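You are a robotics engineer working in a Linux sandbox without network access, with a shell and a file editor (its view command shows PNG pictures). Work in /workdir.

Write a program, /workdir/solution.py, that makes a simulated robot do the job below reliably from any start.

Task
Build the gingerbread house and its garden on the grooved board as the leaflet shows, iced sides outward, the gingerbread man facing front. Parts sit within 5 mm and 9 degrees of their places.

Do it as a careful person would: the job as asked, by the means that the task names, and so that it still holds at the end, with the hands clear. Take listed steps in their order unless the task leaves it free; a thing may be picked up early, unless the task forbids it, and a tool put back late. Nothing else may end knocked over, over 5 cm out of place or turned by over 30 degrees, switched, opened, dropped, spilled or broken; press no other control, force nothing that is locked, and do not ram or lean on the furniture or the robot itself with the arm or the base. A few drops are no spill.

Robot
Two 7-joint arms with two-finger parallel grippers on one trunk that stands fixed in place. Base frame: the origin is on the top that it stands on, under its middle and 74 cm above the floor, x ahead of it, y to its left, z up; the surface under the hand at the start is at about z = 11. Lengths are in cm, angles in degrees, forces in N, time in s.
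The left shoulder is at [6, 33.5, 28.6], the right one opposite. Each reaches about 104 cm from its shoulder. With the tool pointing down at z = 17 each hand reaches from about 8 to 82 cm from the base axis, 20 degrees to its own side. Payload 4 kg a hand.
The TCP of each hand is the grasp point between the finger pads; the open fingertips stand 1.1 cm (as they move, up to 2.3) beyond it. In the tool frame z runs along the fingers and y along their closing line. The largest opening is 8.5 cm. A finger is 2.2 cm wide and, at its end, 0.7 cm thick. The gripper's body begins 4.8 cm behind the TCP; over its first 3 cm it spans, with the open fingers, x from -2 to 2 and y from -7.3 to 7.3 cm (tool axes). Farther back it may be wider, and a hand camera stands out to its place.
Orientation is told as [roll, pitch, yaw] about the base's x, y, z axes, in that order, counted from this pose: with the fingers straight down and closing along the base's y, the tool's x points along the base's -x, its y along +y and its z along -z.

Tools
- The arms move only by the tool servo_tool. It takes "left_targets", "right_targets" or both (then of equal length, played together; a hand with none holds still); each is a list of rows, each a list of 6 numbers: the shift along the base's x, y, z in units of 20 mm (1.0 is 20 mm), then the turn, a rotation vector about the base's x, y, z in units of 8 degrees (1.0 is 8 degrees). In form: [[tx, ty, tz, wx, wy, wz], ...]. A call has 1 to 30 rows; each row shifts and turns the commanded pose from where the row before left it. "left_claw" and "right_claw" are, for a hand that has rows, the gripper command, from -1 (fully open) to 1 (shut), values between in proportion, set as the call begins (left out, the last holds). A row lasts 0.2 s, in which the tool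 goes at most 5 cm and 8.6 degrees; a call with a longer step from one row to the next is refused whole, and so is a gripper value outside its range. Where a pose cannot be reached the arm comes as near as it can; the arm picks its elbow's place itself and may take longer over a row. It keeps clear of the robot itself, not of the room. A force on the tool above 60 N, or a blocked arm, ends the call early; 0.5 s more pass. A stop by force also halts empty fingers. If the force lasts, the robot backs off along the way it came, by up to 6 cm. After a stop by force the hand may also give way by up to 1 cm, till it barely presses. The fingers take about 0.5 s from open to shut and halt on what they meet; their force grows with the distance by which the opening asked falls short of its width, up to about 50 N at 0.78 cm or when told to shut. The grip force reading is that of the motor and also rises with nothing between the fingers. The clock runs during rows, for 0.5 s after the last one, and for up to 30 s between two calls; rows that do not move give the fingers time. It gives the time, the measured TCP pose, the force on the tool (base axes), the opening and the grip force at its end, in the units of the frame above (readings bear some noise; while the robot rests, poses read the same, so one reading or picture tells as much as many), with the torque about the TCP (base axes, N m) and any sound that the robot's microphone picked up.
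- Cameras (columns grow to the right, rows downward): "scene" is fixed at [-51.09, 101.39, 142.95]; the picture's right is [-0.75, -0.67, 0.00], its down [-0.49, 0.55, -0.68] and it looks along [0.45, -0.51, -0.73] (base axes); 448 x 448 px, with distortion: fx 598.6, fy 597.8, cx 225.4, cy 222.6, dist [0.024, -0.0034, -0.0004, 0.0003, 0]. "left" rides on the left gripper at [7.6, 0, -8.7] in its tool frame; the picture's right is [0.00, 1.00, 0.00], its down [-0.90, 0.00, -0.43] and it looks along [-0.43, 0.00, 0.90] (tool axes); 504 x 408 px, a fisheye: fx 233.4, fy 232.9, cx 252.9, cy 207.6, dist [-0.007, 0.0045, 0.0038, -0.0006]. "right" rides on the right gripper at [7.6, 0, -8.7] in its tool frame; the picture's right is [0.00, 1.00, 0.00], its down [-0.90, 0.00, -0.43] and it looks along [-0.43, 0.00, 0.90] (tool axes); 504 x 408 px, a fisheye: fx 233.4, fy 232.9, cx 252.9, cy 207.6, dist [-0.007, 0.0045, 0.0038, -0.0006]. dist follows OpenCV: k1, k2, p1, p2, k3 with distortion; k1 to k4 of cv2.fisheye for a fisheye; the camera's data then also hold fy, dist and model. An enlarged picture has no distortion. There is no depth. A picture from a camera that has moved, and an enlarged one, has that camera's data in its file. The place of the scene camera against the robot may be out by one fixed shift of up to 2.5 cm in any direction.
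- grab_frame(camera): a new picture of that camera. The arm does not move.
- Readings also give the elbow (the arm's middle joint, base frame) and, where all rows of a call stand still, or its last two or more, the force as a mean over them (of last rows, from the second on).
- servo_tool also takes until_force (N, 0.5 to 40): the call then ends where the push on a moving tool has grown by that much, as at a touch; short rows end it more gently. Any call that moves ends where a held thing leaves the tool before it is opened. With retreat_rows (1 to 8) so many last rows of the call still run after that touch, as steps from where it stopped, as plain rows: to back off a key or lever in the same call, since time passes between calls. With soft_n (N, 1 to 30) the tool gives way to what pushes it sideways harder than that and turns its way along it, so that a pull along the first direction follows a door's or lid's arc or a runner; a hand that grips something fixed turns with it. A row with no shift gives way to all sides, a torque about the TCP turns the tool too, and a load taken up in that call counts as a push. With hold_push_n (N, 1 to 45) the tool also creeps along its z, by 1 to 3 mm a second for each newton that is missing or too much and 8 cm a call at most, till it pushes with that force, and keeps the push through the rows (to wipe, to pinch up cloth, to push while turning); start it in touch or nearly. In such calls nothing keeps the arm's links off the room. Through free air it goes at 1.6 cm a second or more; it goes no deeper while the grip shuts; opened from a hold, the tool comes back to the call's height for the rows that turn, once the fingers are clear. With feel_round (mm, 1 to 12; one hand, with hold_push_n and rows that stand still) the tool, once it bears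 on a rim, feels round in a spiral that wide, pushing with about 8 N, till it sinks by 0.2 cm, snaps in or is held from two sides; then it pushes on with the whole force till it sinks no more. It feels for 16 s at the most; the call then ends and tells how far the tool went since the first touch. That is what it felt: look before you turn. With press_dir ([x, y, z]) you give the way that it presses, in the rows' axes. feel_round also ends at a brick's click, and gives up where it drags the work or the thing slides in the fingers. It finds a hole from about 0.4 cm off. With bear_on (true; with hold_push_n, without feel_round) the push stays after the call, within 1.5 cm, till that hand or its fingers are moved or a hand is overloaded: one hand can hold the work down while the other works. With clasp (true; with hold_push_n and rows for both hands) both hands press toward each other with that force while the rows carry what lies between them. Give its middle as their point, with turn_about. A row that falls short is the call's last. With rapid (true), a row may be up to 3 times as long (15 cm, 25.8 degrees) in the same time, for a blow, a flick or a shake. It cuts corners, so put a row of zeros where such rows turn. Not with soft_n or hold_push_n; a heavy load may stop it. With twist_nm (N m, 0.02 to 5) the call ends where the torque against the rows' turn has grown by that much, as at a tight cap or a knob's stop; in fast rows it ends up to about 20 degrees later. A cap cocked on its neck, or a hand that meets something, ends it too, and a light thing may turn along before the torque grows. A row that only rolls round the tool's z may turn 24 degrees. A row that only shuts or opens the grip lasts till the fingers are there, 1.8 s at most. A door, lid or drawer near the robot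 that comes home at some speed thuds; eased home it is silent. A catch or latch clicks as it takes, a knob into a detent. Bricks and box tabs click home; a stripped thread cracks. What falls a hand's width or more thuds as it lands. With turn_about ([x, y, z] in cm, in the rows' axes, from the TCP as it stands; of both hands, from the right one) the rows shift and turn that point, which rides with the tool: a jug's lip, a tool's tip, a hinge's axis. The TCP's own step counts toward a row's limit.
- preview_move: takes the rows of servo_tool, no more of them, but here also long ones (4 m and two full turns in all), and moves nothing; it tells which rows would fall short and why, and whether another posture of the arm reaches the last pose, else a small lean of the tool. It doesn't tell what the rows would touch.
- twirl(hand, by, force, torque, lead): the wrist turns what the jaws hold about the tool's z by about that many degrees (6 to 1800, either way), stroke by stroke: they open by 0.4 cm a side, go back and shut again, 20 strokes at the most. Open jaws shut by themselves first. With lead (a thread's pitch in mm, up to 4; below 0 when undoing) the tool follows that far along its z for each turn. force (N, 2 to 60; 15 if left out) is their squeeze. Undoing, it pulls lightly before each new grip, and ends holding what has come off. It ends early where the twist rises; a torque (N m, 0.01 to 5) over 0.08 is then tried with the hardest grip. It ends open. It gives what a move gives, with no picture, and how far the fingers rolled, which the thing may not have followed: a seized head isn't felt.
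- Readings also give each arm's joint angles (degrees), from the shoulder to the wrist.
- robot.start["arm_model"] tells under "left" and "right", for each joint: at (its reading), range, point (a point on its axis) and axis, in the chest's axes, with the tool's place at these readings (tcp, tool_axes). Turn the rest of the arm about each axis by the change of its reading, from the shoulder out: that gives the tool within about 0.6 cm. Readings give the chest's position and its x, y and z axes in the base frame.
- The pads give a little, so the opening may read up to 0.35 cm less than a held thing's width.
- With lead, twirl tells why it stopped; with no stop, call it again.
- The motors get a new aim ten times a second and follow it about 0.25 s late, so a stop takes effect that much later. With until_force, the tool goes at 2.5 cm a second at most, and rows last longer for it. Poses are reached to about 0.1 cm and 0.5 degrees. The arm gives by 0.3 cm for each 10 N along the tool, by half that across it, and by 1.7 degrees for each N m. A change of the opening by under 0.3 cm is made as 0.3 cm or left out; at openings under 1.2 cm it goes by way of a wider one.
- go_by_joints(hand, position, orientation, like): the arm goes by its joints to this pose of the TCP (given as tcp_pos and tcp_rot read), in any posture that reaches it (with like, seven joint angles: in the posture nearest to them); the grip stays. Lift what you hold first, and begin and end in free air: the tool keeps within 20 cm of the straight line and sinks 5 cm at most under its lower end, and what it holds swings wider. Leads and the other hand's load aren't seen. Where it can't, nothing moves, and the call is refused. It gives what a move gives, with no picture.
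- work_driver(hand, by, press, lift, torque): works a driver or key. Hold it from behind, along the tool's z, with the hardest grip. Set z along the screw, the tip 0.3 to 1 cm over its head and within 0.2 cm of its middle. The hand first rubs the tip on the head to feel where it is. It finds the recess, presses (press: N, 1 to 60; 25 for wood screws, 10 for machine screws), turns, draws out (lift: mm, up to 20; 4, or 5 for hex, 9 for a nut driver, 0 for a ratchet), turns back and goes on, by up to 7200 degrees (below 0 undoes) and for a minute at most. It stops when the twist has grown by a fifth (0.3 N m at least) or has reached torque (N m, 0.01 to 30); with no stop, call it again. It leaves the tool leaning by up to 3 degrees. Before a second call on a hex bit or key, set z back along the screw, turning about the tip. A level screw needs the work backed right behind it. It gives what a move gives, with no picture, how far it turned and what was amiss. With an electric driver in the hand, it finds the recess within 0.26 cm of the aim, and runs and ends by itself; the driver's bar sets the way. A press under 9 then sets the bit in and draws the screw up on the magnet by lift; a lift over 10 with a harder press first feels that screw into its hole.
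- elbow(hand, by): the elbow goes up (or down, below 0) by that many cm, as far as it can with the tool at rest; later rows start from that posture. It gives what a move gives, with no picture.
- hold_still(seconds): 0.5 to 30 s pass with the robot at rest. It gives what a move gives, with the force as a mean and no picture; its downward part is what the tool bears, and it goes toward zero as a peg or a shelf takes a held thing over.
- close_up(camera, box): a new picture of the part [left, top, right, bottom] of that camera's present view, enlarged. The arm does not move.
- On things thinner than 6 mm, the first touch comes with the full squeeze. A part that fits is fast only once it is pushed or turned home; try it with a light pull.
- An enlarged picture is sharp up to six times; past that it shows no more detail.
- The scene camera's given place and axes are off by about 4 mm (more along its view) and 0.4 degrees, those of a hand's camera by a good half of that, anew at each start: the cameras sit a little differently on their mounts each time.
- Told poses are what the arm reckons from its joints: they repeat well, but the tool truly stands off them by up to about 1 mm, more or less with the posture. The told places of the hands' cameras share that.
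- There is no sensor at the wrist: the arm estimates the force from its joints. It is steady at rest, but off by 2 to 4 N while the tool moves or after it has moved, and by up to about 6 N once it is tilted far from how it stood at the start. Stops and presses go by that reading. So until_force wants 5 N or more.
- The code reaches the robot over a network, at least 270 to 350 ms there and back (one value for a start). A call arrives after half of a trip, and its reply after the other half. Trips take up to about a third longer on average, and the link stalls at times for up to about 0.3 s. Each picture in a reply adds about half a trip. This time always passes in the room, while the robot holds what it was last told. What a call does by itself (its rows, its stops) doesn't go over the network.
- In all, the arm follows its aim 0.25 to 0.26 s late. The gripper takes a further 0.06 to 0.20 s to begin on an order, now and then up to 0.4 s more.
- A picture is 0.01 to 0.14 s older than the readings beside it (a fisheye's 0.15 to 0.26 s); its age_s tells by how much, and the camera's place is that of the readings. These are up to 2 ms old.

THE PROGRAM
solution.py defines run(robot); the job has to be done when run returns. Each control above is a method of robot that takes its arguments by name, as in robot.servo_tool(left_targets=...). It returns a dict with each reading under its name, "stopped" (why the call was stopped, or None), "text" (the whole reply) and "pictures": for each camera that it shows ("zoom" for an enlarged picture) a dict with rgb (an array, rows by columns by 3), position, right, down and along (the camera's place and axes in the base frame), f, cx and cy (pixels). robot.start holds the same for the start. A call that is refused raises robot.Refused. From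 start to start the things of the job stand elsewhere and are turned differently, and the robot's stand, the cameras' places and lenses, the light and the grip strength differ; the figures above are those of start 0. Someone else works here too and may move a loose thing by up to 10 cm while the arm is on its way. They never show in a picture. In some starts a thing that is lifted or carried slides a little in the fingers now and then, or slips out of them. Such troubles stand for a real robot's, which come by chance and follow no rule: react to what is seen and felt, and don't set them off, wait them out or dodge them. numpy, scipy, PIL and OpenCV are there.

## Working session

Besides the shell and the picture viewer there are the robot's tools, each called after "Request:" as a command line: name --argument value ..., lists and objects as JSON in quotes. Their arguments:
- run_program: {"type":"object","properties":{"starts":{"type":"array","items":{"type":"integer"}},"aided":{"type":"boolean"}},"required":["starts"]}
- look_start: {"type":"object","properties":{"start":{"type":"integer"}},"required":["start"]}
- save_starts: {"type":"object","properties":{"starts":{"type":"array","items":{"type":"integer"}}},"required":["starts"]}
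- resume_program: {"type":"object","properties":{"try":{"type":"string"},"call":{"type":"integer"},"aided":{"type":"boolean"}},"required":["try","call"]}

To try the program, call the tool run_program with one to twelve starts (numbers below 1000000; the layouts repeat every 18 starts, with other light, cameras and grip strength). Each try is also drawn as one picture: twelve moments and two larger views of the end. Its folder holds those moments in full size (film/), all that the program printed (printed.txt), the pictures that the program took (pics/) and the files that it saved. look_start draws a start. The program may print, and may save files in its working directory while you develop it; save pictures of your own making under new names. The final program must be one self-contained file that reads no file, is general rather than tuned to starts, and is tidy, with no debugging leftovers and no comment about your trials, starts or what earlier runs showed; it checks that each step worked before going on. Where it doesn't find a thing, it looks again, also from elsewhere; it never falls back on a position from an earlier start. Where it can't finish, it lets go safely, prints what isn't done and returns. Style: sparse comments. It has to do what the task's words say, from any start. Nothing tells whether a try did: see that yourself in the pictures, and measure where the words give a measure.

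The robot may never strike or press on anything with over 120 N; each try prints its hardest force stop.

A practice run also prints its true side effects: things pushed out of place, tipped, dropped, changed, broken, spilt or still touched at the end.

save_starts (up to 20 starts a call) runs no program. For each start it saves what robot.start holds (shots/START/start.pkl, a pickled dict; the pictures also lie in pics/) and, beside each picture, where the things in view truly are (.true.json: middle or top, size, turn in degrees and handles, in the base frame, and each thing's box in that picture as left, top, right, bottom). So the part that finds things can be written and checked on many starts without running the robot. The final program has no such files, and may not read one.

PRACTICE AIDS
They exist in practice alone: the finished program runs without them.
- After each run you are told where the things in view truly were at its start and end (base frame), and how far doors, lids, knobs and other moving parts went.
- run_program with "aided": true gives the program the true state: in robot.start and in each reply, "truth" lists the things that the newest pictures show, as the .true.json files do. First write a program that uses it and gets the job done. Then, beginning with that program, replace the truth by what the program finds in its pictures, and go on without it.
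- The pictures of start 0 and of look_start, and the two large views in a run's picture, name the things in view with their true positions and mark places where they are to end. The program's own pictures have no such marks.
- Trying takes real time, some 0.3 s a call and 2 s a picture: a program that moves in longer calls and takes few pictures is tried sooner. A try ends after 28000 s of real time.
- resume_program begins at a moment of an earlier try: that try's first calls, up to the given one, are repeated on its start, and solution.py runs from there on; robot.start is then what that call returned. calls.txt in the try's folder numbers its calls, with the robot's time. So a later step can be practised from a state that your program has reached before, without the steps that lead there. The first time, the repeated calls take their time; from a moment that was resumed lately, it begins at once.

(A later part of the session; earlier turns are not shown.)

Request:
run_program --starts '[0,1,2,3,4,5,6,7,8,9,10,11]' --aided true

```text
start 0: the program ran to its end; ended at 33 s after 11 calls; force stops 0; side effects: none; picture: runs/010_start0/film.png
truly, at the start (base frame, cm): grooved board middle [37.9, 1.7, 0.9], turned -91.0 degrees; doorway gable middle [43.5, 28.5, 6.7], turned -90.0 degrees; plain gable middle [43.5, -26.5, 6.7], turned -90.0 degrees; biscuit door middle [38.5, 21.7, 3.1], turned -90.0 degrees; gingerbread man middle [38.5, -20.3, 3.9], turned -90.0 degrees; window wall middle [38.5, 31.7, 4.1], turned -90.0 degrees; lower tree half middle [33.5, 23.9, 4.3], turned -90.0 degrees; upper tree half middle [33.5, 33.1, 4.4], turned -90.0 degrees; biscuit fence middle [28.5, 32.5, 2.5], turned -90.0 degrees; candy post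 middle [15.1, 23.5, 3.2], turned -112.0 degrees; window wall middle [38.5, -29.7, 4.1], turned -90.0 degrees; lower tree half middle [33.5, -21.9, 4.3], turned -90.0 degrees; upper tree half middle [33.5, -31.1, 4.4], turned -90.0 degrees; biscuit fence middle [28.5, -30.5, 2.5], turned -90.0 degrees; candy post middle [17.4, 8.3, 3.2], turned 29.0 degrees; roof panel middle [36.2, 48.7, 1.3], turned -36.0 degrees
truly, at the end (base frame, cm): grooved board middle [37.9, 1.7, 0.9], turned -91.0 degrees; doorway gable middle [43.5, 28.5, 6.7], turned -90.0 degrees; plain gable middle [43.5, -26.5, 6.7], turned -90.0 degrees; biscuit door middle [38.5, 21.7, 3.1], turned -90.0 degrees; gingerbread man middle [38.5, -20.3, 3.9], turned -90.0 degrees; window wall middle [38.5, 31.7, 4.1], turned -90.0 degrees; lower tree half middle [33.5, 23.9, 4.3], turned -90.0 degrees; upper tree half middle [33.5, 33.1, 4.4], turned -90.0 degrees; biscuit fence middle [28.5, 32.5, 2.5], turned -90.0 degrees; candy post middle [15.1, 23.5, 3.2], turned -112.0 degrees; window wall middle [38.5, -29.7, 4.1], turned -90.0 degrees; lower tree half middle [33.5, -21.9, 4.3], turned -90.0 degrees; upper tree half middle [33.5, -31.1, 4.4], turned -90.0 degrees; biscuit fence middle [28.5, -30.5, 2.5], turned -90.0 degrees; candy post middle [17.4, 8.3, 3.2], turned 29.0 degrees; roof panel middle [36.2, 48.7, 1.3], turned -36.0 degrees
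up None [  5  19 -34  73  10  91 143] [  -8   37   35   26  -27  111 -118]
jump None [ 20  10  -1  82   0  88 -21] [  -8   37   35   26  -27  111 -118]
jump None [ 20  10  -1  82   0  88 -21] [ 22  10   1  82   0  88 -21]
B None [  4   0   0 104   0  76  86] [  8   1   0 104   0  76  82]
C None [  1   1   5 108 -13  72 -82] [  5   1   5 108 -13  71 -86]

start 1: the program ran to its end; ended at 31 s after 11 calls; force stops 0; side effects: none; picture: runs/010_start1/film.png
truly, at the start (base frame, cm): grooved board middle [33.5, 22.0, 0.9], turned -92.0 degrees; doorway gable middle [43.5, 48.5, 6.7], turned -90.0 degrees; plain gable middle [43.5, -6.5, 6.7], turned -90.0 degrees; biscuit door middle [38.5, 41.7, 3.1], turned -90.0 degrees; gingerbread man middle [38.5, -0.3, 3.9], turned -90.0 degrees; window wall middle [38.5, 51.7, 4.1], turned -90.0 degrees; lower tree half middle [33.5, 43.9, 4.3], turned -90.0 degrees; upper tree half middle [33.5, 53.1, 4.4], turned -90.0 degrees; biscuit fence middle [28.5, 52.5, 2.5], turned -90.0 degrees; candy post middle [38.5, 60.3, 3.2], turned 134.0 degrees; window wall middle [38.5, -9.7, 4.1], turned -90.0 degrees; lower tree half middle [33.5, -1.9, 4.3], turned -90.0 degrees; upper tree half middle [33.5, -11.1, 4.4], turned -90.0 degrees; biscuit fence middle [28.5, -10.5, 2.5], turned -90.0 degrees; candy post middle [54.4, -4.5, 3.2], turned 85.0 degrees; roof panel middle [14.7, 65.8, 1.3], turned -90.0 degrees
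truly, at the end (base frame, cm): grooved board middle [33.5, 22.0, 0.9], turned -92.0 degrees; doorway gable middle [43.5, 48.5, 6.7], turned -90.0 degrees; plain gable middle [43.5, -6.5, 6.7], turned -90.0 degrees; biscuit door middle [38.5, 41.7, 3.1], turned -90.0 degrees; gingerbread man middle [38.5, -0.3, 3.9], turned -90.0 degrees; window wall middle [38.5, 51.7, 4.1], turned -90.0 degrees; lower tree half middle [33.5, 43.9, 4.3], turned -90.0 degrees; upper tree half middle [33.5, 53.1, 4.4], turned -90.0 degrees; biscuit fence middle [28.5, 52.5, 2.5], turned -90.0 degrees; candy post middle [38.5, 60.3, 3.2], turned 134.0 degrees; window wall middle [38.5, -9.7, 4.1], turned -90.0 degrees; lower tree half middle [33.5, -1.9, 4.3], turned -90.0 degrees; upper tree half middle [33.5, -11.1, 4.4], turned -90.0 degrees; biscuit fence middle [28.5, -10.5, 2.5], turned -90.0 degrees; candy post middle [54.4, -4.5, 3.2], turned 85.0 degrees; roof panel middle [14.7, 65.8, 1.3], turned -90.0 degrees
up None [  -1   10   23   82   -4   88 -156] [ 44  19  -3  70   1  91 134]
jump None [  -1   10   23   82   -4   88 -156] [ 22  10   2  82   0  88 -21]
jump None [ 18  10  -3  82   1  88 -22] [ 22  10   2  82   0  88 -21]
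B None [-45   7 -17  97   2  77 118] [ 26  12 -16  91   4  78  47]
C None [-32  10   5  98 -11  79 -50] [  37    9    5   99  -12   66 -118]

start 2: the program ran to its end; ended at 33 s after 11 calls; force stops 0; side effects: none; picture: runs/010_start2/film.png
truly, at the start (base frame, cm): grooved board middle [30.0, 8.5, 0.9], turned -88.0 degrees; doorway gable middle [38.5, 38.5, 6.7], turned -90.0 degrees; plain gable middle [38.5, -16.5, 6.7], turned -90.0 degrees; biscuit door middle [33.5, 31.7, 3.1], turned -90.0 degrees; gingerbread man middle [33.5, -10.3, 3.9], turned -90.0 degrees; window wall middle [33.5, 41.7, 4.1], turned -90.0 degrees; lower tree half middle [28.5, 33.9, 4.3], turned -90.0 degrees; upper tree half middle [28.5, 43.1, 4.4], turned -90.0 degrees; biscuit fence middle [23.5, 42.5, 2.5], turned -90.0 degrees; candy post middle [15.9, 28.7, 3.2], turned -32.0 degrees; window wall middle [33.5, -19.7, 4.1], turned -90.0 degrees; lower tree half middle [28.5, -11.9, 4.3], turned -90.0 degrees; upper tree half middle [28.5, -21.1, 4.4], turned -90.0 degrees; biscuit fence middle [23.5, -20.5, 2.5], turned -90.0 degrees; candy post middle [51.8, -10.9, 3.2], turned -47.0 degrees; roof panel middle [17.9, 59.1, 1.3], turned 146.0 degrees
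truly, at the end (base frame, cm): grooved board middle [30.0, 8.5, 0.9], turned -88.0 degrees; doorway gable middle [38.5, 38.5, 6.7], turned -90.0 degrees; plain gable middle [38.5, -16.5, 6.7], turned -90.0 degrees; biscuit door middle [33.5, 31.7, 3.1], turned -90.0 degrees; gingerbread man middle [33.5, -10.3, 3.9], turned -90.0 degrees; window wall middle [33.5, 41.7, 4.1], turned -90.0 degrees; lower tree half middle [28.5, 33.9, 4.3], turned -90.0 degrees; upper tree half middle [28.5, 43.1, 4.4], turned -90.0 degrees; biscuit fence middle [23.5, 42.5, 2.5], turned -90.0 degrees; candy post middle [15.9, 28.7, 3.2], turned -32.0 degrees; window wall middle [33.5, -19.7, 4.1], turned -90.0 degrees; lower tree half middle [28.5, -11.9, 4.3], turned -90.0 degrees; upper tree half middle [28.5, -21.1, 4.4], turned -90.0 degrees; biscuit fence middle [23.5, -20.5, 2.5], turned -90.0 degrees; candy post middle [51.8, -10.9, 3.2], turned -47.0 degrees; roof panel middle [17.9, 59.1, 1.3], turned 146.0 degrees
up None [ -2  17 -39  77  10  90 145] [ -8  18 -45  77  12  90 144]
jump None [ 18  10  -4  82   1  88 -22] [ -8  18 -45  78  12  90 144]
jump None [ 18  10  -4  82   1  88 -22] [ 19  10  -2  82   0  88 -21]
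B None [ -5  -6  10 110   1  76 105] [ 18  -1 -11 105   0  76  61]
C None [-17  -3   8 112 -11  76 -62] [   9   -3  -12  112  -12   67 -107]

start 3: the program ran to its end; ended at 33 s after 11 calls; force stops 0; side effects: none; picture: runs/010_start3/film.png
truly, at the start (base frame, cm): grooved board middle [33.6, 9.1, 0.9], turned -88.0 degrees; doorway gable middle [43.5, 38.5, 6.7], turned -90.0 degrees; plain gable middle [43.5, -16.5, 6.7], turned -90.0 degrees; biscuit door middle [38.5, 31.7, 3.1], turned -90.0 degrees; gingerbread man middle [38.5, -10.3, 3.9], turned -90.0 degrees; window wall middle [38.5, 41.7, 4.1], turned -90.0 degrees; lower tree half middle [33.5, 33.9, 4.3], turned -90.0 degrees; upper tree half middle [33.5, 43.1, 4.4], turned -90.0 degrees; biscuit fence middle [28.5, 42.5, 2.5], turned -90.0 degrees; candy post middle [45.9, 28.2, 3.2], turned -32.0 degrees; window wall middle [38.5, -19.7, 4.1], turned -90.0 degrees; lower tree half middle [33.5, -11.9, 4.3], turned -90.0 degrees; upper tree half middle [33.5, -21.1, 4.4], turned -90.0 degrees; biscuit fence middle [28.5, -20.5, 2.5], turned -90.0 degrees; candy post middle [55.7, -16.7, 3.2], turned -8.0 degrees; roof panel middle [33.7, 59.6, 1.3], turned 75.0 degrees
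truly, at the end (base frame, cm): grooved board middle [33.6, 9.1, 0.9], turned -88.0 degrees; doorway gable middle [43.5, 38.5, 6.7], turned -90.0 degrees; plain gable middle [43.5, -16.5, 6.7], turned -90.0 degrees; biscuit door middle [38.5, 31.7, 3.1], turned -90.0 degrees; gingerbread man middle [38.5, -10.3, 3.9], turned -90.0 degrees; window wall middle [38.5, 41.7, 4.1], turned -90.0 degrees; lower tree half middle [33.5, 33.9, 4.3], turned -90.0 degrees; upper tree half middle [33.5, 43.1, 4.4], turned -90.0 degrees; biscuit fence middle [28.5, 42.5, 2.5], turned -90.0 degrees; candy post middle [45.9, 28.2, 3.2], turned -32.0 degrees; window wall middle [38.5, -19.7, 4.1], turned -90.0 degrees; lower tree half middle [33.5, -11.9, 4.3], turned -90.0 degrees; upper tree half middle [33.5, -21.1, 4.4], turned -90.0 degrees; biscuit fence middle [28.5, -20.5, 2.5], turned -90.0 degrees; candy post middle [55.7, -16.7, 3.2], turned -8.0 degrees; roof panel middle [33.7, 59.6, 1.3], turned 75.0 degrees
up None [ -2  19 -42  76  12  90 143] [-13  28 -51  66  21  95 147]
jump None [ 20  10  -2  82   0  88 -21] [-13  28 -51  66  22  95 147]
jump None [ 20  10  -2  82   0  88 -21] [ 18  10  -3  82   0  88 -22]
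B None [ -8   1   6 103   0  76 105] [ 13   5 -13  99   1  76  64]
C None [ -8   4  15 105 -13  76 -64] [  16    4   -2  106  -12   68 -104]

start 4: the program ran to its end; ended at 34 s after 11 calls; force stops 0; side effects: none; picture: runs/010_start4/film.png
truly, at the start (base frame, cm): grooved board middle [33.6, 13.5, 0.9], turned -90.0 degrees; doorway gable middle [43.5, 38.5, 6.7], turned -90.0 degrees; plain gable middle [43.5, -16.5, 6.7], turned -90.0 degrees; biscuit door middle [38.5, 31.7, 3.1], turned -90.0 degrees; gingerbread man middle [38.5, -10.3, 3.9], turned -90.0 degrees; window wall middle [38.5, 41.7, 4.1], turned -90.0 degrees; lower tree half middle [33.5, 33.9, 4.3], turned -90.0 degrees; upper tree half middle [33.5, 43.1, 4.4], turned -90.0 degrees; biscuit fence middle [28.5, 42.5, 2.5], turned -90.0 degrees; candy post middle [15.6, 46.3, 3.2], turned -4.0 degrees; window wall middle [38.5, -19.7, 4.1], turned -90.0 degrees; lower tree half middle [33.5, -11.9, 4.3], turned -90.0 degrees; upper tree half middle [33.5, -21.1, 4.4], turned -90.0 degrees; biscuit fence middle [28.5, -20.5, 2.5], turned -90.0 degrees; candy post middle [31.3, -6.1, 3.2], turned -27.0 degrees; roof panel middle [36.0, 61.5, 1.3], turned -15.0 degrees
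truly, at the end (base frame, cm): grooved board middle [33.6, 13.5, 0.9], turned -90.0 degrees; doorway gable middle [43.5, 38.5, 6.7], turned -90.0 degrees; plain gable middle [43.5, -16.5, 6.7], turned -90.0 degrees; biscuit door middle [38.5, 31.7, 3.1], turned -90.0 degrees; gingerbread man middle [38.5, -10.3, 3.9], turned -90.0 degrees; window wall middle [38.5, 41.7, 4.1], turned -90.0 degrees; lower tree half middle [33.5, 33.9, 4.3], turned -90.0 degrees; upper tree half middle [33.5, 43.1, 4.4], turned -90.0 degrees; biscuit fence middle [28.5, 42.5, 2.5], turned -90.0 degrees; candy post middle [15.6, 46.3, 3.2], turned -4.0 degrees; window wall middle [38.5, -19.7, 4.1], turned -90.0 degrees; lower tree half middle [33.5, -11.9, 4.3], turned -90.0 degrees; upper tree half middle [33.5, -21.1, 4.4], turned -90.0 degrees; biscuit fence middle [28.5, -20.5, 2.5], turned -90.0 degrees; candy post middle [31.3, -6.1, 3.2], turned -27.0 degrees; roof panel middle [36.0, 61.5, 1.3], turned -15.0 degrees
up None [-12  11 -40  83   7  88 153] [  0  18 -38  75  11  90 143]
jump None [-12  12 -40  83   7  88 153] [ 19  10  -3  82   0  88 -21]
jump None [ 19  10  -2  82   1  88 -22] [ 19  10  -3  82   0  88 -21]
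B None [ -8   1   6 103   0  76 104] [ 14   5 -12  99   1  76  63]
C None [ -8   4  15 105 -13  76 -64] [  17    3   -2  106  -12   68 -104]

start 5: the program ran to its end; ended at 33 s after 11 calls; force stops 0; side effects: none; picture: runs/010_start5/film.png
truly, at the start (base frame, cm): grooved board middle [32.6, 12.4, 0.9], turned -84.0 degrees; doorway gable middle [43.5, 38.5, 6.7], turned -90.0 degrees; plain gable middle [43.5, -16.5, 6.7], turned -90.0 degrees; biscuit door middle [38.5, 31.7, 3.1], turned -90.0 degrees; gingerbread man middle [38.5, -10.3, 3.9], turned -90.0 degrees; window wall middle [38.5, 41.7, 4.1], turned -90.0 degrees; lower tree half middle [33.5, 33.9, 4.3], turned -90.0 degrees; upper tree half middle [33.5, 43.1, 4.4], turned -90.0 degrees; biscuit fence middle [28.5, 42.5, 2.5], turned -90.0 degrees; candy post middle [42.4, 48.9, 3.2], turned -118.0 degrees; window wall middle [38.5, -19.7, 4.1], turned -90.0 degrees; lower tree half middle [33.5, -11.9, 4.3], turned -90.0 degrees; upper tree half middle [33.5, -21.1, 4.4], turned -90.0 degrees; biscuit fence middle [28.5, -20.5, 2.5], turned -90.0 degrees; candy post middle [14.5, -14.1, 3.2], turned -88.0 degrees; roof panel middle [39.2, 61.2, 1.3], turned 44.0 degrees
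truly, at the end (base frame, cm): grooved board middle [32.6, 12.4, 0.9], turned -84.0 degrees; doorway gable middle [43.5, 38.5, 6.7], turned -90.0 degrees; plain gable middle [43.5, -16.5, 6.7], turned -90.0 degrees; biscuit door middle [38.5, 31.7, 3.1], turned -90.0 degrees; gingerbread man middle [38.5, -10.3, 3.9], turned -90.0 degrees; window wall middle [38.5, 41.7, 4.1], turned -90.0 degrees; lower tree half middle [33.5, 33.9, 4.3], turned -90.0 degrees; upper tree half middle [33.5, 43.1, 4.4], turned -90.0 degrees; biscuit fence middle [28.5, 42.5, 2.5], turned -90.0 degrees; candy post middle [42.4, 48.9, 3.2], turned -118.0 degrees; window wall middle [38.5, -19.7, 4.1], turned -90.0 degrees; lower tree half middle [33.5, -11.9, 4.3], turned -90.0 degrees; upper tree half middle [33.5, -21.1, 4.4], turned -90.0 degrees; biscuit fence middle [28.5, -20.5, 2.5], turned -90.0 degrees; candy post middle [14.5, -14.1, 3.2], turned -88.0 degrees; roof panel middle [39.2, 61.2, 1.3], turned 44.0 degrees
up None [-16  25 -50  69  19  93 150] [-22  28 -61  70  24  95 147]
jump None [ 20  10  -1  82   0  88 -21] [-22  28 -61  71  24  95 147]
jump None [ 20  10  -1  82   0  88 -21] [ 19  10  -3  82   1  88 -22]
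B None [ -7   1   7 103   0  76 104] [ 13   5 -13  99   1  76  63]
C None [ -7   4  15 106 -12  76 -64] [  16    4   -2  106  -12   68 -104]

start 6: the program ran to its end; ended at 32 s after 11 calls; force stops 0; side effects: none; picture: runs/010_start6/film.png
truly, at the start (base frame, cm): grooved board middle [25.0, -0.6, 0.9], turned -90.0 degrees; doorway gable middle [33.5, 28.5, 6.7], turned -90.0 degrees; plain gable middle [33.5, -26.5, 6.7], turned -90.0 degrees; biscuit door middle [28.5, 21.7, 3.1], turned -90.0 degrees; gingerbread man middle [28.5, -20.3, 3.9], turned -90.0 degrees; window wall middle [28.5, 31.7, 4.1], turned -90.0 degrees; lower tree half middle [23.5, 23.9, 4.3], turned -90.0 degrees; upper tree half middle [23.5, 33.1, 4.4], turned -90.0 degrees; biscuit fence middle [18.5, 32.5, 2.5], turned -90.0 degrees; candy post middle [37.3, 24.1, 3.2], turned 34.0 degrees; window wall middle [28.5, -29.7, 4.1], turned -90.0 degrees; lower tree half middle [23.5, -21.9, 4.3], turned -90.0 degrees; upper tree half middle [23.5, -31.1, 4.4], turned -90.0 degrees; biscuit fence middle [18.5, -30.5, 2.5], turned -90.0 degrees; candy post middle [55.6, -36.1, 3.2], turned 45.0 degrees; roof panel middle [11.2, 47.3, 1.3], turned -120.0 degrees
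truly, at the end (base frame, cm): grooved board middle [25.0, -0.6, 0.9], turned -90.0 degrees; doorway gable middle [33.5, 28.5, 6.7], turned -90.0 degrees; plain gable middle [33.5, -26.5, 6.7], turned -90.0 degrees; biscuit door middle [28.5, 21.7, 3.1], turned -90.0 degrees; gingerbread man middle [28.5, -20.3, 3.9], turned -90.0 degrees; window wall middle [28.5, 31.7, 4.1], turned -90.0 degrees; lower tree half middle [23.5, 23.9, 4.3], turned -90.0 degrees; upper tree half middle [23.5, 33.1, 4.4], turned -90.0 degrees; biscuit fence middle [18.5, 32.5, 2.5], turned -90.0 degrees; candy post middle [37.3, 24.1, 3.2], turned 34.0 degrees; window wall middle [28.5, -29.7, 4.1], turned -90.0 degrees; lower tree half middle [23.5, -21.9, 4.3], turned -90.0 degrees; upper tree half middle [23.5, -31.1, 4.4], turned -90.0 degrees; biscuit fence middle [18.5, -30.5, 2.5], turned -90.0 degrees; candy post middle [55.6, -36.1, 3.2], turned 45.0 degrees; roof panel middle [11.2, 47.3, 1.3], turned -120.0 degrees
up None [ 26  40 -18  37  12 104 143] [   0   15   26   78  -12   80 -140]
jump None [ 22  10   1  82   0  88 -21] [   0   15   26   78  -12   80 -140]
jump None [ 22  10   1  82   0  88 -21] [ 20  10  -1  82   0  88 -21]
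B None [ 17 -14   8 116   2  78  80] [ 17 -14   4 116   1  78  76]
C None [-18 -13  -9 120 -14  75 -77] [-18 -13 -12 120 -16  74 -80]

start 7: the program ran to its end; ended at 32 s after 11 calls; force stops 0; side effects: none; picture: runs/010_start7/film.png
truly, at the start (base frame, cm): grooved board middle [21.3, -6.1, 0.9], turned -89.0 degrees; doorway gable middle [28.5, 23.5, 6.7], turned -90.0 degrees; plain gable middle [28.5, -31.5, 6.7], turned -90.0 degrees; biscuit door middle [23.5, 16.7, 3.1], turned -90.0 degrees; gingerbread man middle [23.5, -25.3, 3.9], turned -90.0 degrees; window wall middle [23.5, 26.7, 4.1], turned -90.0 degrees; lower tree half middle [18.5, 18.9, 4.3], turned -90.0 degrees; upper tree half middle [18.5, 28.1, 4.4], turned -90.0 degrees; biscuit fence middle [13.5, 27.5, 2.5], turned -90.0 degrees; window wall middle [23.5, -34.7, 4.1], turned -90.0 degrees; lower tree half middle [18.5, -26.9, 4.3], turned -90.0 degrees; upper tree half middle [18.5, -36.1, 4.4], turned -90.0 degrees; biscuit fence middle [13.5, -35.5, 2.5], turned -90.0 degrees; candy post middle [34.3, -25.1, 3.2], turned 109.0 degrees; roof panel middle [32.8, 43.2, 1.3], turned 102.0 degrees; roof panel middle [42.3, -47.9, 1.3], turned -85.0 degrees
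truly, at the end (base frame, cm): grooved board middle [21.3, -6.1, 0.9], turned -89.0 degrees; doorway gable middle [28.5, 23.5, 6.7], turned -90.0 degrees; plain gable middle [28.5, -31.5, 6.7], turned -90.0 degrees; biscuit door middle [23.5, 16.7, 3.1], turned -90.0 degrees; gingerbread man middle [23.5, -25.3, 3.9], turned -90.0 degrees; window wall middle [23.5, 26.7, 4.1], turned -90.0 degrees; lower tree half middle [18.5, 18.9, 4.3], turned -90.0 degrees; upper tree half middle [18.5, 28.1, 4.4], turned -90.0 degrees; biscuit fence middle [13.5, 27.5, 2.5], turned -90.0 degrees; candy post middle [2.9, 7.4, 3.2], turned -44.0 degrees; window wall middle [23.5, -34.7, 4.1], turned -90.0 degrees; lower tree half middle [18.5, -26.9, 4.3], turned -90.0 degrees; upper tree half middle [18.5, -36.1, 4.4], turned -90.0 degrees; biscuit fence middle [13.5, -35.5, 2.5], turned -90.0 degrees; candy post middle [34.3, -25.1, 3.2], turned 109.0 degrees; roof panel middle [32.8, 43.2, 1.3], turned 102.0 degrees
up None [ 49  38   9  39  -6 104 137] [ -11    7    8   86   -3   77 -139]
jump None [ 21  10   0  82   0  88 -21] [ -11    7    8   86   -3   77 -139]
jump None [ 21  10   0  82   0  88 -21] [ 19  10  -2  82   1  88 -22]
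B None [ 27 -19   1 119   0  80  64] [ 19 -23  12 121   5  82  82]
C None [-24 -22 -21 124 -20  79 -81] [-33 -20  -9 124 -14  81 -63]

start 8: the program ran to its end; ended at 34 s after 11 calls; force stops 0; side effects: none; picture: runs/010_start8/film.png
truly, at the start (base frame, cm): grooved board middle [33.7, 8.8, 0.9], turned -90.0 degrees; doorway gable middle [43.5, 38.5, 6.7], turned -90.0 degrees; plain gable middle [43.5, -16.5, 6.7], turned -90.0 degrees; biscuit door middle [38.5, 31.7, 3.1], turned -90.0 degrees; gingerbread man middle [38.5, -10.3, 3.9], turned -90.0 degrees; window wall middle [38.5, 41.7, 4.1], turned -90.0 degrees; lower tree half middle [33.5, 33.9, 4.3], turned -90.0 degrees; upper tree half middle [33.5, 43.1, 4.4], turned -90.0 degrees; biscuit fence middle [28.5, 42.5, 2.5], turned -90.0 degrees; candy post middle [15.5, 39.8, 3.2], turned 168.0 degrees; window wall middle [38.5, -19.7, 4.1], turned -90.0 degrees; lower tree half middle [33.5, -11.9, 4.3], turned -90.0 degrees; upper tree half middle [33.5, -21.1, 4.4], turned -90.0 degrees; biscuit fence middle [28.5, -20.5, 2.5], turned -90.0 degrees; candy post middle [21.4, -9.0, 3.2], turned 32.0 degrees; roof panel middle [27.4, 60.8, 1.3], turned -65.0 degrees
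truly, at the end (base frame, cm): grooved board middle [33.7, 8.8, 0.9], turned -90.0 degrees; doorway gable middle [43.5, 38.5, 6.7], turned -90.0 degrees; plain gable middle [43.5, -16.5, 6.7], turned -90.0 degrees; biscuit door middle [38.5, 31.7, 3.1], turned -90.0 degrees; gingerbread man middle [38.5, -10.3, 3.9], turned -90.0 degrees; window wall middle [38.5, 41.7, 4.1], turned -90.0 degrees; lower tree half middle [33.5, 33.9, 4.3], turned -90.0 degrees; upper tree half middle [33.5, 43.1, 4.4], turned -90.0 degrees; biscuit fence middle [28.5, 42.5, 2.5], turned -90.0 degrees; candy post middle [15.5, 39.8, 3.2], turned 168.0 degrees; window wall middle [38.5, -19.7, 4.1], turned -90.0 degrees; lower tree half middle [33.5, -11.9, 4.3], turned -90.0 degrees; upper tree half middle [33.5, -21.1, 4.4], turned -90.0 degrees; biscuit fence middle [28.5, -20.5, 2.5], turned -90.0 degrees; candy post middle [21.4, -9.0, 3.2], turned 32.0 degrees; roof panel middle [27.4, 60.8, 1.3], turned -65.0 degrees
up None [-12  22 -40  70  14  92 155] [ -9  17 -47  78  12  90 144]
jump None [-12  22 -40  70  14  92 155] [ 18  10  -4  82   1  88 -22]
jump None [ 20  10  -2  82   0  88 -21] [ 18  10  -4  82   1  88 -22]
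B None [ -8   1   6 103   0  76 104] [ 13   5 -13  99   1  76  64]
C None [ -8   4  15 105 -13  76 -63] [  16    3   -2  106  -12   67 -104]

start 9: the program ran to its end; ended at 32 s after 11 calls; force stops 0; side effects: none; picture: runs/010_start9/film.png
truly, at the start (base frame, cm): grooved board middle [37.5, 11.2, 0.9], turned -94.0 degrees; doorway gable middle [43.5, 38.5, 6.7], turned -90.0 degrees; plain gable middle [43.5, -16.5, 6.7], turned -90.0 degrees; biscuit door middle [38.5, 31.7, 3.1], turned -90.0 degrees; gingerbread man middle [38.5, -10.3, 3.9], turned -90.0 degrees; window wall middle [38.5, 41.7, 4.1], turned -90.0 degrees; lower tree half middle [33.5, 33.9, 4.3], turned -90.0 degrees; upper tree half middle [33.5, 43.1, 4.4], turned -90.0 degrees; biscuit fence middle [28.5, 42.5, 2.5], turned -90.0 degrees; candy post middle [53.0, 41.1, 3.2], turned 45.0 degrees; window wall middle [38.5, -19.7, 4.1], turned -90.0 degrees; lower tree half middle [33.5, -11.9, 4.3], turned -90.0 degrees; upper tree half middle [33.5, -21.1, 4.4], turned -90.0 degrees; biscuit fence middle [28.5, -20.5, 2.5], turned -90.0 degrees; candy post middle [47.3, -7.2, 3.2], turned 42.0 degrees; roof panel middle [14.4, 48.8, 1.3], turned 145.0 degrees
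truly, at the end (base frame, cm): grooved board middle [37.5, 11.2, 0.9], turned -94.0 degrees; doorway gable middle [43.5, 38.5, 6.7], turned -90.0 degrees; plain gable middle [43.5, -16.5, 6.7], turned -90.0 degrees; biscuit door middle [38.5, 31.7, 3.1], turned -90.0 degrees; gingerbread man middle [38.5, -10.3, 3.9], turned -90.0 degrees; window wall middle [38.5, 41.7, 4.1], turned -90.0 degrees; lower tree half middle [33.5, 33.9, 4.3], turned -90.0 degrees; upper tree half middle [33.5, 43.1, 4.4], turned -90.0 degrees; biscuit fence middle [28.5, 42.5, 2.5], turned -90.0 degrees; candy post middle [53.0, 41.1, 3.2], turned 45.0 degrees; window wall middle [38.5, -19.7, 4.1], turned -90.0 degrees; lower tree half middle [33.5, -11.9, 4.3], turned -90.0 degrees; upper tree half middle [33.5, -21.1, 4.4], turned -90.0 degrees; biscuit fence middle [28.5, -20.5, 2.5], turned -90.0 degrees; candy post middle [47.3, -7.2, 3.2], turned 42.0 degrees; roof panel middle [14.4, 48.8, 1.3], turned 145.0 degrees
up None [  4  14 -27  78   6  89 150] [ -4  18 -43  76  12  90 143]
jump None [  4  14 -27  78   6  89 150] [ 19  10  -3  82   0  88 -21]
jump None [ 19  10  -3  82   0  88 -22] [ 19  10  -3  82   0  88 -21]
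B None [ -9   1   6 103   0  76 104] [ 14   5 -12  99   1  76  64]
C None [ -9   4  14 105 -12  76 -63] [  16    3   -2  106  -12   68 -104]

start 10: the program ran to its end; ended at 33 s after 11 calls; force stops 0; side effects: none; picture: runs/010_start10/film.png
truly, at the start (base frame, cm): grooved board middle [32.7, 0.8, 0.9], turned -95.0 degrees; doorway gable middle [38.5, 28.5, 6.7], turned -90.0 degrees; plain gable middle [38.5, -26.5, 6.7], turned -90.0 degrees; biscuit door middle [33.5, 21.7, 3.1], turned -90.0 degrees; gingerbread man middle [33.5, -20.3, 3.9], turned -90.0 degrees; window wall middle [33.5, 31.7, 4.1], turned -90.0 degrees; lower tree half middle [28.5, 23.9, 4.3], turned -90.0 degrees; upper tree half middle [28.5, 33.1, 4.4], turned -90.0 degrees; biscuit fence middle [23.5, 32.5, 2.5], turned -90.0 degrees; candy post middle [42.3, 21.9, 3.2], turned -157.0 degrees; window wall middle [33.5, -29.7, 4.1], turned -90.0 degrees; lower tree half middle [28.5, -21.9, 4.3], turned -90.0 degrees; upper tree half middle [28.5, -31.1, 4.4], turned -90.0 degrees; biscuit fence middle [23.5, -30.5, 2.5], turned -90.0 degrees; candy post middle [11.8, -13.0, 3.2], turned -120.0 degrees; roof panel middle [33.4, 47.0, 1.3], turned -111.0 degrees
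truly, at the end (base frame, cm): grooved board middle [32.7, 0.8, 0.9], turned -95.0 degrees; doorway gable middle [38.5, 28.5, 6.7], turned -90.0 degrees; plain gable middle [38.5, -26.5, 6.7], turned -90.0 degrees; biscuit door middle [33.5, 21.7, 3.1], turned -90.0 degrees; gingerbread man middle [33.5, -20.3, 3.9], turned -90.0 degrees; window wall middle [33.5, 31.7, 4.1], turned -90.0 degrees; lower tree half middle [28.5, 23.9, 4.3], turned -90.0 degrees; upper tree half middle [28.5, 33.1, 4.4], turned -90.0 degrees; biscuit fence middle [23.5, 32.5, 2.5], turned -90.0 degrees; candy post middle [42.3, 21.9, 3.2], turned -157.0 degrees; window wall middle [33.5, -29.7, 4.1], turned -90.0 degrees; lower tree half middle [28.5, -21.9, 4.3], turned -90.0 degrees; upper tree half middle [28.5, -31.1, 4.4], turned -90.0 degrees; biscuit fence middle [23.5, -30.5, 2.5], turned -90.0 degrees; candy post middle [11.8, -13.0, 3.2], turned -120.0 degrees; roof panel middle [33.4, 47.0, 1.3], turned -111.0 degrees
up None [ 44  21  -5  68   2  92 132] [111 -32  77  89  31  97 148]
jump None [ 21  10   0  82   0  88 -21] [111 -32  77  89  31  97 148]
jump None [ 21  10   0  82   0  88 -21] [ 24  10   3  82   0  88 -20]
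B None [ 10  -7   4 111   0  76  84] [ 15  -6   5 110   0  76  79]
C None [ -8  -6  -2 114 -13  73 -81] [ -3  -6  -2 115 -13  72 -85]

start 11: the program ran to its end; ended at 33 s after 11 calls; force stops 0; side effects: none; picture: runs/010_start11/film.png
truly, at the start (base frame, cm): grooved board middle [37.4, 6.7, 0.9], turned -97.0 degrees; doorway gable middle [43.5, 33.5, 6.7], turned -90.0 degrees; plain gable middle [43.5, -21.5, 6.7], turned -90.0 degrees; biscuit door middle [38.5, 26.7, 3.1], turned -90.0 degrees; gingerbread man middle [38.5, -15.3, 3.9], turned -90.0 degrees; window wall middle [38.5, 36.7, 4.1], turned -90.0 degrees; lower tree half middle [33.5, 28.9, 4.3], turned -90.0 degrees; upper tree half middle [33.5, 38.1, 4.4], turned -90.0 degrees; biscuit fence middle [28.5, 37.5, 2.5], turned -90.0 degrees; candy post middle [50.4, 37.4, 3.2], turned 50.0 degrees; window wall middle [38.5, -24.7, 4.1], turned -90.0 degrees; lower tree half middle [33.5, -16.9, 4.3], turned -90.0 degrees; upper tree half middle [33.5, -26.1, 4.4], turned -90.0 degrees; biscuit fence middle [28.5, -25.5, 2.5], turned -90.0 degrees; candy post middle [43.1, -34.5, 3.2], turned 72.0 degrees; roof panel middle [21.0, 53.2, 1.3], turned 104.0 degrees
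truly, at the end (base frame, cm): grooved board middle [37.4, 6.7, 0.9], turned -97.0 degrees; doorway gable middle [43.5, 33.5, 6.7], turned -90.0 degrees; plain gable middle [43.5, -21.5, 6.7], turned -90.0 degrees; biscuit door middle [38.5, 26.7, 3.1], turned -90.0 degrees; gingerbread man middle [38.5, -15.3, 3.9], turned -90.0 degrees; window wall middle [38.5, 36.7, 4.1], turned -90.0 degrees; lower tree half middle [33.5, 28.9, 4.3], turned -90.0 degrees; upper tree half middle [33.5, 38.1, 4.4], turned -90.0 degrees; biscuit fence middle [28.5, 37.5, 2.5], turned -90.0 degrees; candy post middle [50.4, 37.4, 3.2], turned 50.0 degrees; window wall middle [38.5, -24.7, 4.1], turned -90.0 degrees; lower tree half middle [33.5, -16.9, 4.3], turned -90.0 degrees; upper tree half middle [33.5, -26.1, 4.4], turned -90.0 degrees; biscuit fence middle [28.5, -25.5, 2.5], turned -90.0 degrees; candy post middle [43.1, -34.5, 3.2], turned 72.0 degrees; roof panel middle [21.0, 53.2, 1.3], turned 104.0 degrees
up None [ -3  29 -44  62  20  96 146] [-38  30 -79  77  30  96 145]
jump None [ 20  10  -2  82   0  88 -21] [-39  30 -79  77  30  96 145]
jump None [ 20  10  -2  82   0  88 -21] [ 18  10  -4  82   1  88 -22]
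B None [ -2   0   3 104   0  76  95] [  8   2  -9 102   0  76  73]
C None [ -4   2   9 107 -12  74 -73] [  8   2  -2 108 -13  69 -95]
```

Request:
run_program --starts '[12,13,14,15,16,17]' --aided true

```text
start 12: the program ran to its end; ended at 32 s after 11 calls; force stops 0; side effects: none; picture: runs/011_start12/film.png
truly, at the start (base frame, cm): grooved board middle [32.5, 2.3, 0.9], turned -85.0 degrees; doorway gable middle [43.5, 28.5, 6.7], turned -90.0 degrees; plain gable middle [43.5, -26.5, 6.7], turned -90.0 degrees; biscuit door middle [38.5, 21.7, 3.1], turned -90.0 degrees; gingerbread man middle [38.5, -20.3, 3.9], turned -90.0 degrees; window wall middle [38.5, 31.7, 4.1], turned -90.0 degrees; lower tree half middle [33.5, 23.9, 4.3], turned -90.0 degrees; upper tree half middle [33.5, 33.1, 4.4], turned -90.0 degrees; biscuit fence middle [28.5, 32.5, 2.5], turned -90.0 degrees; candy post middle [44.5, 42.3, 3.2], turned -58.0 degrees; window wall middle [38.5, -29.7, 4.1], turned -90.0 degrees; lower tree half middle [33.5, -21.9, 4.3], turned -90.0 degrees; upper tree half middle [33.5, -31.1, 4.4], turned -90.0 degrees; biscuit fence middle [28.5, -30.5, 2.5], turned -90.0 degrees; candy post middle [40.6, -40.4, 3.2], turned 158.0 degrees; roof panel middle [26.4, 51.4, 1.3], turned 23.0 degrees
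truly, at the end (base frame, cm): grooved board middle [32.5, 2.3, 0.9], turned -85.0 degrees; doorway gable middle [43.5, 28.5, 6.7], turned -90.0 degrees; plain gable middle [43.5, -26.5, 6.7], turned -90.0 degrees; biscuit door middle [38.5, 21.7, 3.1], turned -90.0 degrees; gingerbread man middle [38.5, -20.3, 3.9], turned -90.0 degrees; window wall middle [38.5, 31.7, 4.1], turned -90.0 degrees; lower tree half middle [33.5, 23.9, 4.3], turned -90.0 degrees; upper tree half middle [33.5, 33.1, 4.4], turned -90.0 degrees; biscuit fence middle [28.5, 32.5, 2.5], turned -90.0 degrees; candy post middle [44.5, 42.3, 3.2], turned -58.0 degrees; window wall middle [38.5, -29.7, 4.1], turned -90.0 degrees; lower tree half middle [33.5, -21.9, 4.3], turned -90.0 degrees; upper tree half middle [33.5, -31.1, 4.4], turned -90.0 degrees; biscuit fence middle [28.5, -30.5, 2.5], turned -90.0 degrees; candy post middle [40.6, -40.4, 3.2], turned 158.0 degrees; roof panel middle [26.4, 51.4, 1.3], turned 23.0 degrees
up None [ 16  35 -28  48  16 100 144] [119 -34  79  87  34  99 143]
jump None [ 23  10   2  82   0  88 -21] [120 -34  79  87  34  99 143]
jump None [ 23  10   2  82   0  88 -21] [ 22  10   1  82   0  88 -21]
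B None [  6   0   2 104   0  76  85] [  8   1   0 104   0  76  82]
C None [  3   1   7 108 -13  72 -82] [  5   1   5 108 -13  71 -85]

start 13: the program ran to its end; ended at 31 s after 11 calls; force stops 0; side effects: none; picture: runs/011_start13/film.png
truly, at the start (base frame, cm): grooved board middle [28.7, -3.5, 0.9], turned -91.0 degrees; doorway gable middle [38.5, 23.5, 6.7], turned -90.0 degrees; plain gable middle [38.5, -31.5, 6.7], turned -90.0 degrees; biscuit door middle [33.5, 16.7, 3.1], turned -90.0 degrees; gingerbread man middle [33.5, -25.3, 3.9], turned -90.0 degrees; window wall middle [33.5, 26.7, 4.1], turned -90.0 degrees; lower tree half middle [28.5, 18.9, 4.3], turned -90.0 degrees; upper tree half middle [28.5, 28.1, 4.4], turned -90.0 degrees; biscuit fence middle [23.5, 27.5, 2.5], turned -90.0 degrees; candy post middle [44.6, 9.1, 3.2], turned -26.0 degrees; window wall middle [33.5, -34.7, 4.1], turned -90.0 degrees; lower tree half middle [28.5, -26.9, 4.3], turned -90.0 degrees; upper tree half middle [28.5, -36.1, 4.4], turned -90.0 degrees; biscuit fence middle [23.5, -35.5, 2.5], turned -90.0 degrees; candy post middle [20.6, -53.4, 3.2], turned -99.0 degrees; roof panel middle [20.8, 43.7, 1.3], turned 158.0 degrees
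truly, at the end (base frame, cm): grooved board middle [28.7, -3.5, 0.9], turned -91.0 degrees; doorway gable middle [38.5, 23.5, 6.7], turned -90.0 degrees; plain gable middle [38.5, -31.5, 6.7], turned -90.0 degrees; biscuit door middle [33.5, 16.7, 3.1], turned -90.0 degrees; gingerbread man middle [33.5, -25.3, 3.9], turned -90.0 degrees; window wall middle [33.5, 26.7, 4.1], turned -90.0 degrees; lower tree half middle [28.5, 18.9, 4.3], turned -90.0 degrees; upper tree half middle [28.5, 28.1, 4.4], turned -90.0 degrees; biscuit fence middle [23.5, 27.5, 2.5], turned -90.0 degrees; candy post middle [44.6, 9.1, 3.2], turned -26.0 degrees; window wall middle [33.5, -34.7, 4.1], turned -90.0 degrees; lower tree half middle [28.5, -26.9, 4.3], turned -90.0 degrees; upper tree half middle [28.5, -36.1, 4.4], turned -90.0 degrees; biscuit fence middle [23.5, -35.5, 2.5], turned -90.0 degrees; candy post middle [20.6, -53.4, 3.2], turned -99.0 degrees; roof panel middle [20.8, 43.7, 1.3], turned 158.0 degrees
up None [ 36  49  -9  17   7 114 142] [  47   21   90   87  -21   93 -138]
jump None [ 24  10   3  82   0  88 -21] [  47   21   90   87  -21   93 -138]
jump None [ 24  10   3  82   0  88 -21] [ 22  10   2  82   0  88 -21]
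B None [ 17  -5   1 109   0  76  74] [  8  -7   8 111   1  76  90]
C None [  1  -6  -5 115 -13  70 -91] [ -9  -5   2 114 -12  74 -75]

start 14: the program ran to its end; ended at 30 s after 11 calls; force stops 0; side effects: none; picture: runs/011_start14/film.png
truly, at the start (base frame, cm): grooved board middle [21.2, -4.8, 0.9], turned -88.0 degrees; doorway gable middle [28.5, 23.5, 6.7], turned -90.0 degrees; plain gable middle [28.5, -31.5, 6.7], turned -90.0 degrees; biscuit door middle [23.5, 16.7, 3.1], turned -90.0 degrees; gingerbread man middle [23.5, -25.3, 3.9], turned -90.0 degrees; window wall middle [23.5, 26.7, 4.1], turned -90.0 degrees; lower tree half middle [18.5, 18.9, 4.3], turned -90.0 degrees; upper tree half middle [18.5, 28.1, 4.4], turned -90.0 degrees; biscuit fence middle [13.5, 27.5, 2.5], turned -90.0 degrees; candy post middle [20.9, 12.7, 3.2], turned 96.0 degrees; window wall middle [23.5, -34.7, 4.1], turned -90.0 degrees; lower tree half middle [18.5, -26.9, 4.3], turned -90.0 degrees; upper tree half middle [18.5, -36.1, 4.4], turned -90.0 degrees; biscuit fence middle [13.5, -35.5, 2.5], turned -90.0 degrees; candy post middle [28.9, -42.1, 3.2], turned 132.0 degrees; roof panel middle [21.1, 45.4, 1.3], turned -112.0 degrees
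truly, at the end (base frame, cm): grooved board middle [21.2, -4.8, 0.9], turned -88.0 degrees; doorway gable middle [28.5, 23.5, 6.7], turned -90.0 degrees; plain gable middle [28.5, -31.5, 6.7], turned -90.0 degrees; biscuit door middle [23.5, 16.7, 3.1], turned -90.0 degrees; gingerbread man middle [23.5, -25.3, 3.9], turned -90.0 degrees; window wall middle [23.5, 26.7, 4.1], turned -90.0 degrees; lower tree half middle [18.5, 18.9, 4.3], turned -90.0 degrees; upper tree half middle [18.5, 28.1, 4.4], turned -90.0 degrees; biscuit fence middle [13.5, 27.5, 2.5], turned -90.0 degrees; candy post middle [20.9, 12.7, 3.2], turned 96.0 degrees; window wall middle [23.5, -34.7, 4.1], turned -90.0 degrees; lower tree half middle [18.5, -26.9, 4.3], turned -90.0 degrees; upper tree half middle [18.5, -36.1, 4.4], turned -90.0 degrees; biscuit fence middle [13.5, -35.5, 2.5], turned -90.0 degrees; candy post middle [28.9, -42.1, 3.2], turned 132.0 degrees; roof panel middle [21.1, 45.4, 1.3], turned -112.0 degrees
up None [ 37  24 -20  63   8  93 125] [  20    8   49   87   -6   88 -151]
jump None [ 22  10   1  82   0  88 -21] [  20    8   49   87   -6   88 -151]
jump None [ 22  10   1  82   0  88 -21] [ 24  10   3  82  -1  88 -20]
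B None [ 28 -19   2 119   0  80  64] [ 19 -23  12 121   5  82  82]
C None [-24 -22 -20 124 -20  78 -81] [-33 -20  -9 124 -14  81 -63]

start 15: the program ran to its end; ended at 33 s after 11 calls; force stops 0; side effects: none; picture: runs/011_start15/film.png
truly, at the start (base frame, cm): grooved board middle [33.3, 16.3, 0.9], turned -93.0 degrees; doorway gable middle [38.5, 43.5, 6.7], turned -90.0 degrees; plain gable middle [38.5, -11.5, 6.7], turned -90.0 degrees; biscuit door middle [33.5, 36.7, 3.1], turned -90.0 degrees; gingerbread man middle [33.5, -5.3, 3.9], turned -90.0 degrees; window wall middle [33.5, 46.7, 4.1], turned -90.0 degrees; lower tree half middle [28.5, 38.9, 4.3], turned -90.0 degrees; upper tree half middle [28.5, 48.1, 4.4], turned -90.0 degrees; biscuit fence middle [23.5, 47.5, 2.5], turned -90.0 degrees; candy post middle [19.4, 59.4, 3.2], turned -174.0 degrees; window wall middle [33.5, -14.7, 4.1], turned -90.0 degrees; lower tree half middle [28.5, -6.9, 4.3], turned -90.0 degrees; upper tree half middle [28.5, -16.1, 4.4], turned -90.0 degrees; biscuit fence middle [23.5, -15.5, 2.5], turned -90.0 degrees; candy post middle [9.0, 19.0, 3.2], turned -46.0 degrees; roof panel middle [6.2, 47.5, 1.3], turned 155.0 degrees
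truly, at the end (base frame, cm): grooved board middle [33.3, 16.3, 0.9], turned -93.0 degrees; doorway gable middle [38.5, 43.5, 6.7], turned -90.0 degrees; plain gable middle [38.5, -11.5, 6.7], turned -90.0 degrees; biscuit door middle [33.5, 36.7, 3.1], turned -90.0 degrees; gingerbread man middle [33.5, -5.3, 3.9], turned -90.0 degrees; window wall middle [33.5, 46.7, 4.1], turned -90.0 degrees; lower tree half middle [28.5, 38.9, 4.3], turned -90.0 degrees; upper tree half middle [28.5, 48.1, 4.4], turned -90.0 degrees; biscuit fence middle [23.5, 47.5, 2.5], turned -90.0 degrees; candy post middle [19.4, 59.4, 3.2], turned -174.0 degrees; window wall middle [33.5, -14.7, 4.1], turned -90.0 degrees; lower tree half middle [28.5, -6.9, 4.3], turned -90.0 degrees; upper tree half middle [28.5, -16.1, 4.4], turned -90.0 degrees; biscuit fence middle [23.5, -15.5, 2.5], turned -90.0 degrees; candy post middle [9.0, 19.0, 3.2], turned -46.0 degrees; roof panel middle [6.2, 47.5, 1.3], turned 155.0 degrees
up None [-39  26 -72  78  25  93 150] [  8  20 -32  72  11  91 142]
jump None [-39  26 -72  78  25  93 150] [ 19  10  -3  82   1  88 -22]
jump None [ 19  10  -3  82   1  88 -22] [ 19  10  -3  82   1  88 -22]
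B None [-12  -3  13 107   1  76 115] [ 22   3 -16 101   1  76  51]
C None [-18   1  16 108 -10  78 -53] [  21    0  -10  109  -11   65 -116]

start 16: the program ran to its end; ended at 31 s after 11 calls; force stops 0; side effects: none; picture: runs/011_start16/film.png
truly, at the start (base frame, cm): grooved board middle [37.9, -9.7, 0.9], turned -91.0 degrees; doorway gable middle [43.5, 18.5, 6.7], turned -90.0 degrees; plain gable middle [43.5, -36.5, 6.7], turned -90.0 degrees; biscuit door middle [38.5, 11.7, 3.1], turned -90.0 degrees; gingerbread man middle [38.5, -30.3, 3.9], turned -90.0 degrees; window wall middle [38.5, 21.7, 4.1], turned -90.0 degrees; lower tree half middle [33.5, 13.9, 4.3], turned -90.0 degrees; upper tree half middle [33.5, 23.1, 4.4], turned -90.0 degrees; biscuit fence middle [28.5, 22.5, 2.5], turned -90.0 degrees; candy post middle [55.6, 22.1, 3.2], turned 136.0 degrees; window wall middle [38.5, -39.7, 4.1], turned -90.0 degrees; lower tree half middle [33.5, -31.9, 4.3], turned -90.0 degrees; upper tree half middle [33.5, -41.1, 4.4], turned -90.0 degrees; biscuit fence middle [28.5, -40.5, 2.5], turned -90.0 degrees; candy post middle [21.7, -25.1, 3.2], turned 42.0 degrees; roof panel middle [21.9, 36.3, 1.3], turned -79.0 degrees
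truly, at the end (base frame, cm): grooved board middle [37.9, -9.7, 0.9], turned -91.0 degrees; doorway gable middle [43.5, 18.5, 6.7], turned -90.0 degrees; plain gable middle [43.5, -36.5, 6.7], turned -90.0 degrees; biscuit door middle [38.5, 11.7, 3.1], turned -90.0 degrees; gingerbread man middle [38.5, -30.3, 3.9], turned -90.0 degrees; window wall middle [38.5, 21.7, 4.1], turned -90.0 degrees; lower tree half middle [33.5, 13.9, 4.3], turned -90.0 degrees; upper tree half middle [33.5, 23.1, 4.4], turned -90.0 degrees; biscuit fence middle [28.5, 22.5, 2.5], turned -90.0 degrees; candy post middle [55.6, 22.1, 3.2], turned 136.0 degrees; window wall middle [38.5, -39.7, 4.1], turned -90.0 degrees; lower tree half middle [33.5, -31.9, 4.3], turned -90.0 degrees; upper tree half middle [33.5, -41.1, 4.4], turned -90.0 degrees; biscuit fence middle [28.5, -40.5, 2.5], turned -90.0 degrees; candy post middle [21.7, -25.1, 3.2], turned 42.0 degrees; roof panel middle [21.9, 36.3, 1.3], turned -79.0 degrees
up None [ 47  38   4  39  -2 103 135] [  12   20   51   75  -15   92 -144]
jump None [ 23  10   2  82   0  88 -20] [  12   20   51   75  -15   92 -144]
jump None [ 23  10   2  82   0  88 -20] [ 23  10   2  82   0  88 -20]
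B None [ 16   4  -6 101   0  76  67] [ -2   0   9 104   0  76 100]
C None [  17    3    2  107  -13   68 -100] [ -4   3  16 106 -13  75 -67]

start 17: the program ran to its end; ended at 33 s after 11 calls; force stops 0; side effects: none; picture: runs/011_start17/film.png
truly, at the start (base frame, cm): grooved board middle [32.3, 5.1, 0.9], turned -96.0 degrees; doorway gable middle [38.5, 33.5, 6.7], turned -90.0 degrees; plain gable middle [38.5, -21.5, 6.7], turned -90.0 degrees; biscuit door middle [33.5, 26.7, 3.1], turned -90.0 degrees; gingerbread man middle [33.5, -15.3, 3.9], turned -90.0 degrees; window wall middle [33.5, 36.7, 4.1], turned -90.0 degrees; lower tree half middle [28.5, 28.9, 4.3], turned -90.0 degrees; upper tree half middle [28.5, 38.1, 4.4], turned -90.0 degrees; biscuit fence middle [23.5, 37.5, 2.5], turned -90.0 degrees; candy post middle [51.3, 35.7, 3.2], turned 56.0 degrees; window wall middle [33.5, -24.7, 4.1], turned -90.0 degrees; lower tree half middle [28.5, -16.9, 4.3], turned -90.0 degrees; upper tree half middle [28.5, -26.1, 4.4], turned -90.0 degrees; biscuit fence middle [23.5, -25.5, 2.5], turned -90.0 degrees; candy post middle [15.7, -10.6, 3.2], turned -159.0 degrees; roof panel middle [43.6, 54.2, 1.3], turned 46.0 degrees
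truly, at the end (base frame, cm): grooved board middle [32.3, 5.1, 0.9], turned -96.0 degrees; doorway gable middle [38.5, 33.5, 6.7], turned -90.0 degrees; plain gable middle [38.5, -21.5, 6.7], turned -90.0 degrees; biscuit door middle [33.5, 26.7, 3.1], turned -90.0 degrees; gingerbread man middle [33.5, -15.3, 3.9], turned -90.0 degrees; window wall middle [33.5, 36.7, 4.1], turned -90.0 degrees; lower tree half middle [28.5, 28.9, 4.3], turned -90.0 degrees; upper tree half middle [28.5, 38.1, 4.4], turned -90.0 degrees; biscuit fence middle [23.5, 37.5, 2.5], turned -90.0 degrees; candy post middle [51.3, 35.7, 3.2], turned 56.0 degrees; window wall middle [33.5, -24.7, 4.1], turned -90.0 degrees; lower tree half middle [28.5, -16.9, 4.3], turned -90.0 degrees; upper tree half middle [28.5, -26.1, 4.4], turned -90.0 degrees; biscuit fence middle [23.5, -25.5, 2.5], turned -90.0 degrees; candy post middle [15.7, -10.6, 3.2], turned -159.0 degrees; roof panel middle [43.6, 54.2, 1.3], turned 46.0 degrees
up None [ 16  35 -26  48  14 100 144] [-41  35 -88  78  35  99 140]
jump None [ 22  10   1  82   0  88 -21] [-41  35 -88  78  35  99 140]
jump None [ 22  10   1  82   0  88 -21] [ 20  10  -2  82   0  88 -21]
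B None [  5  -7  10 111   1  76  94] [ 15  -5  -5 108   0  76  70]
C None [-11  -5   4 114 -12  74 -71] [  0  -5 -10 114 -14  69 -95]
```

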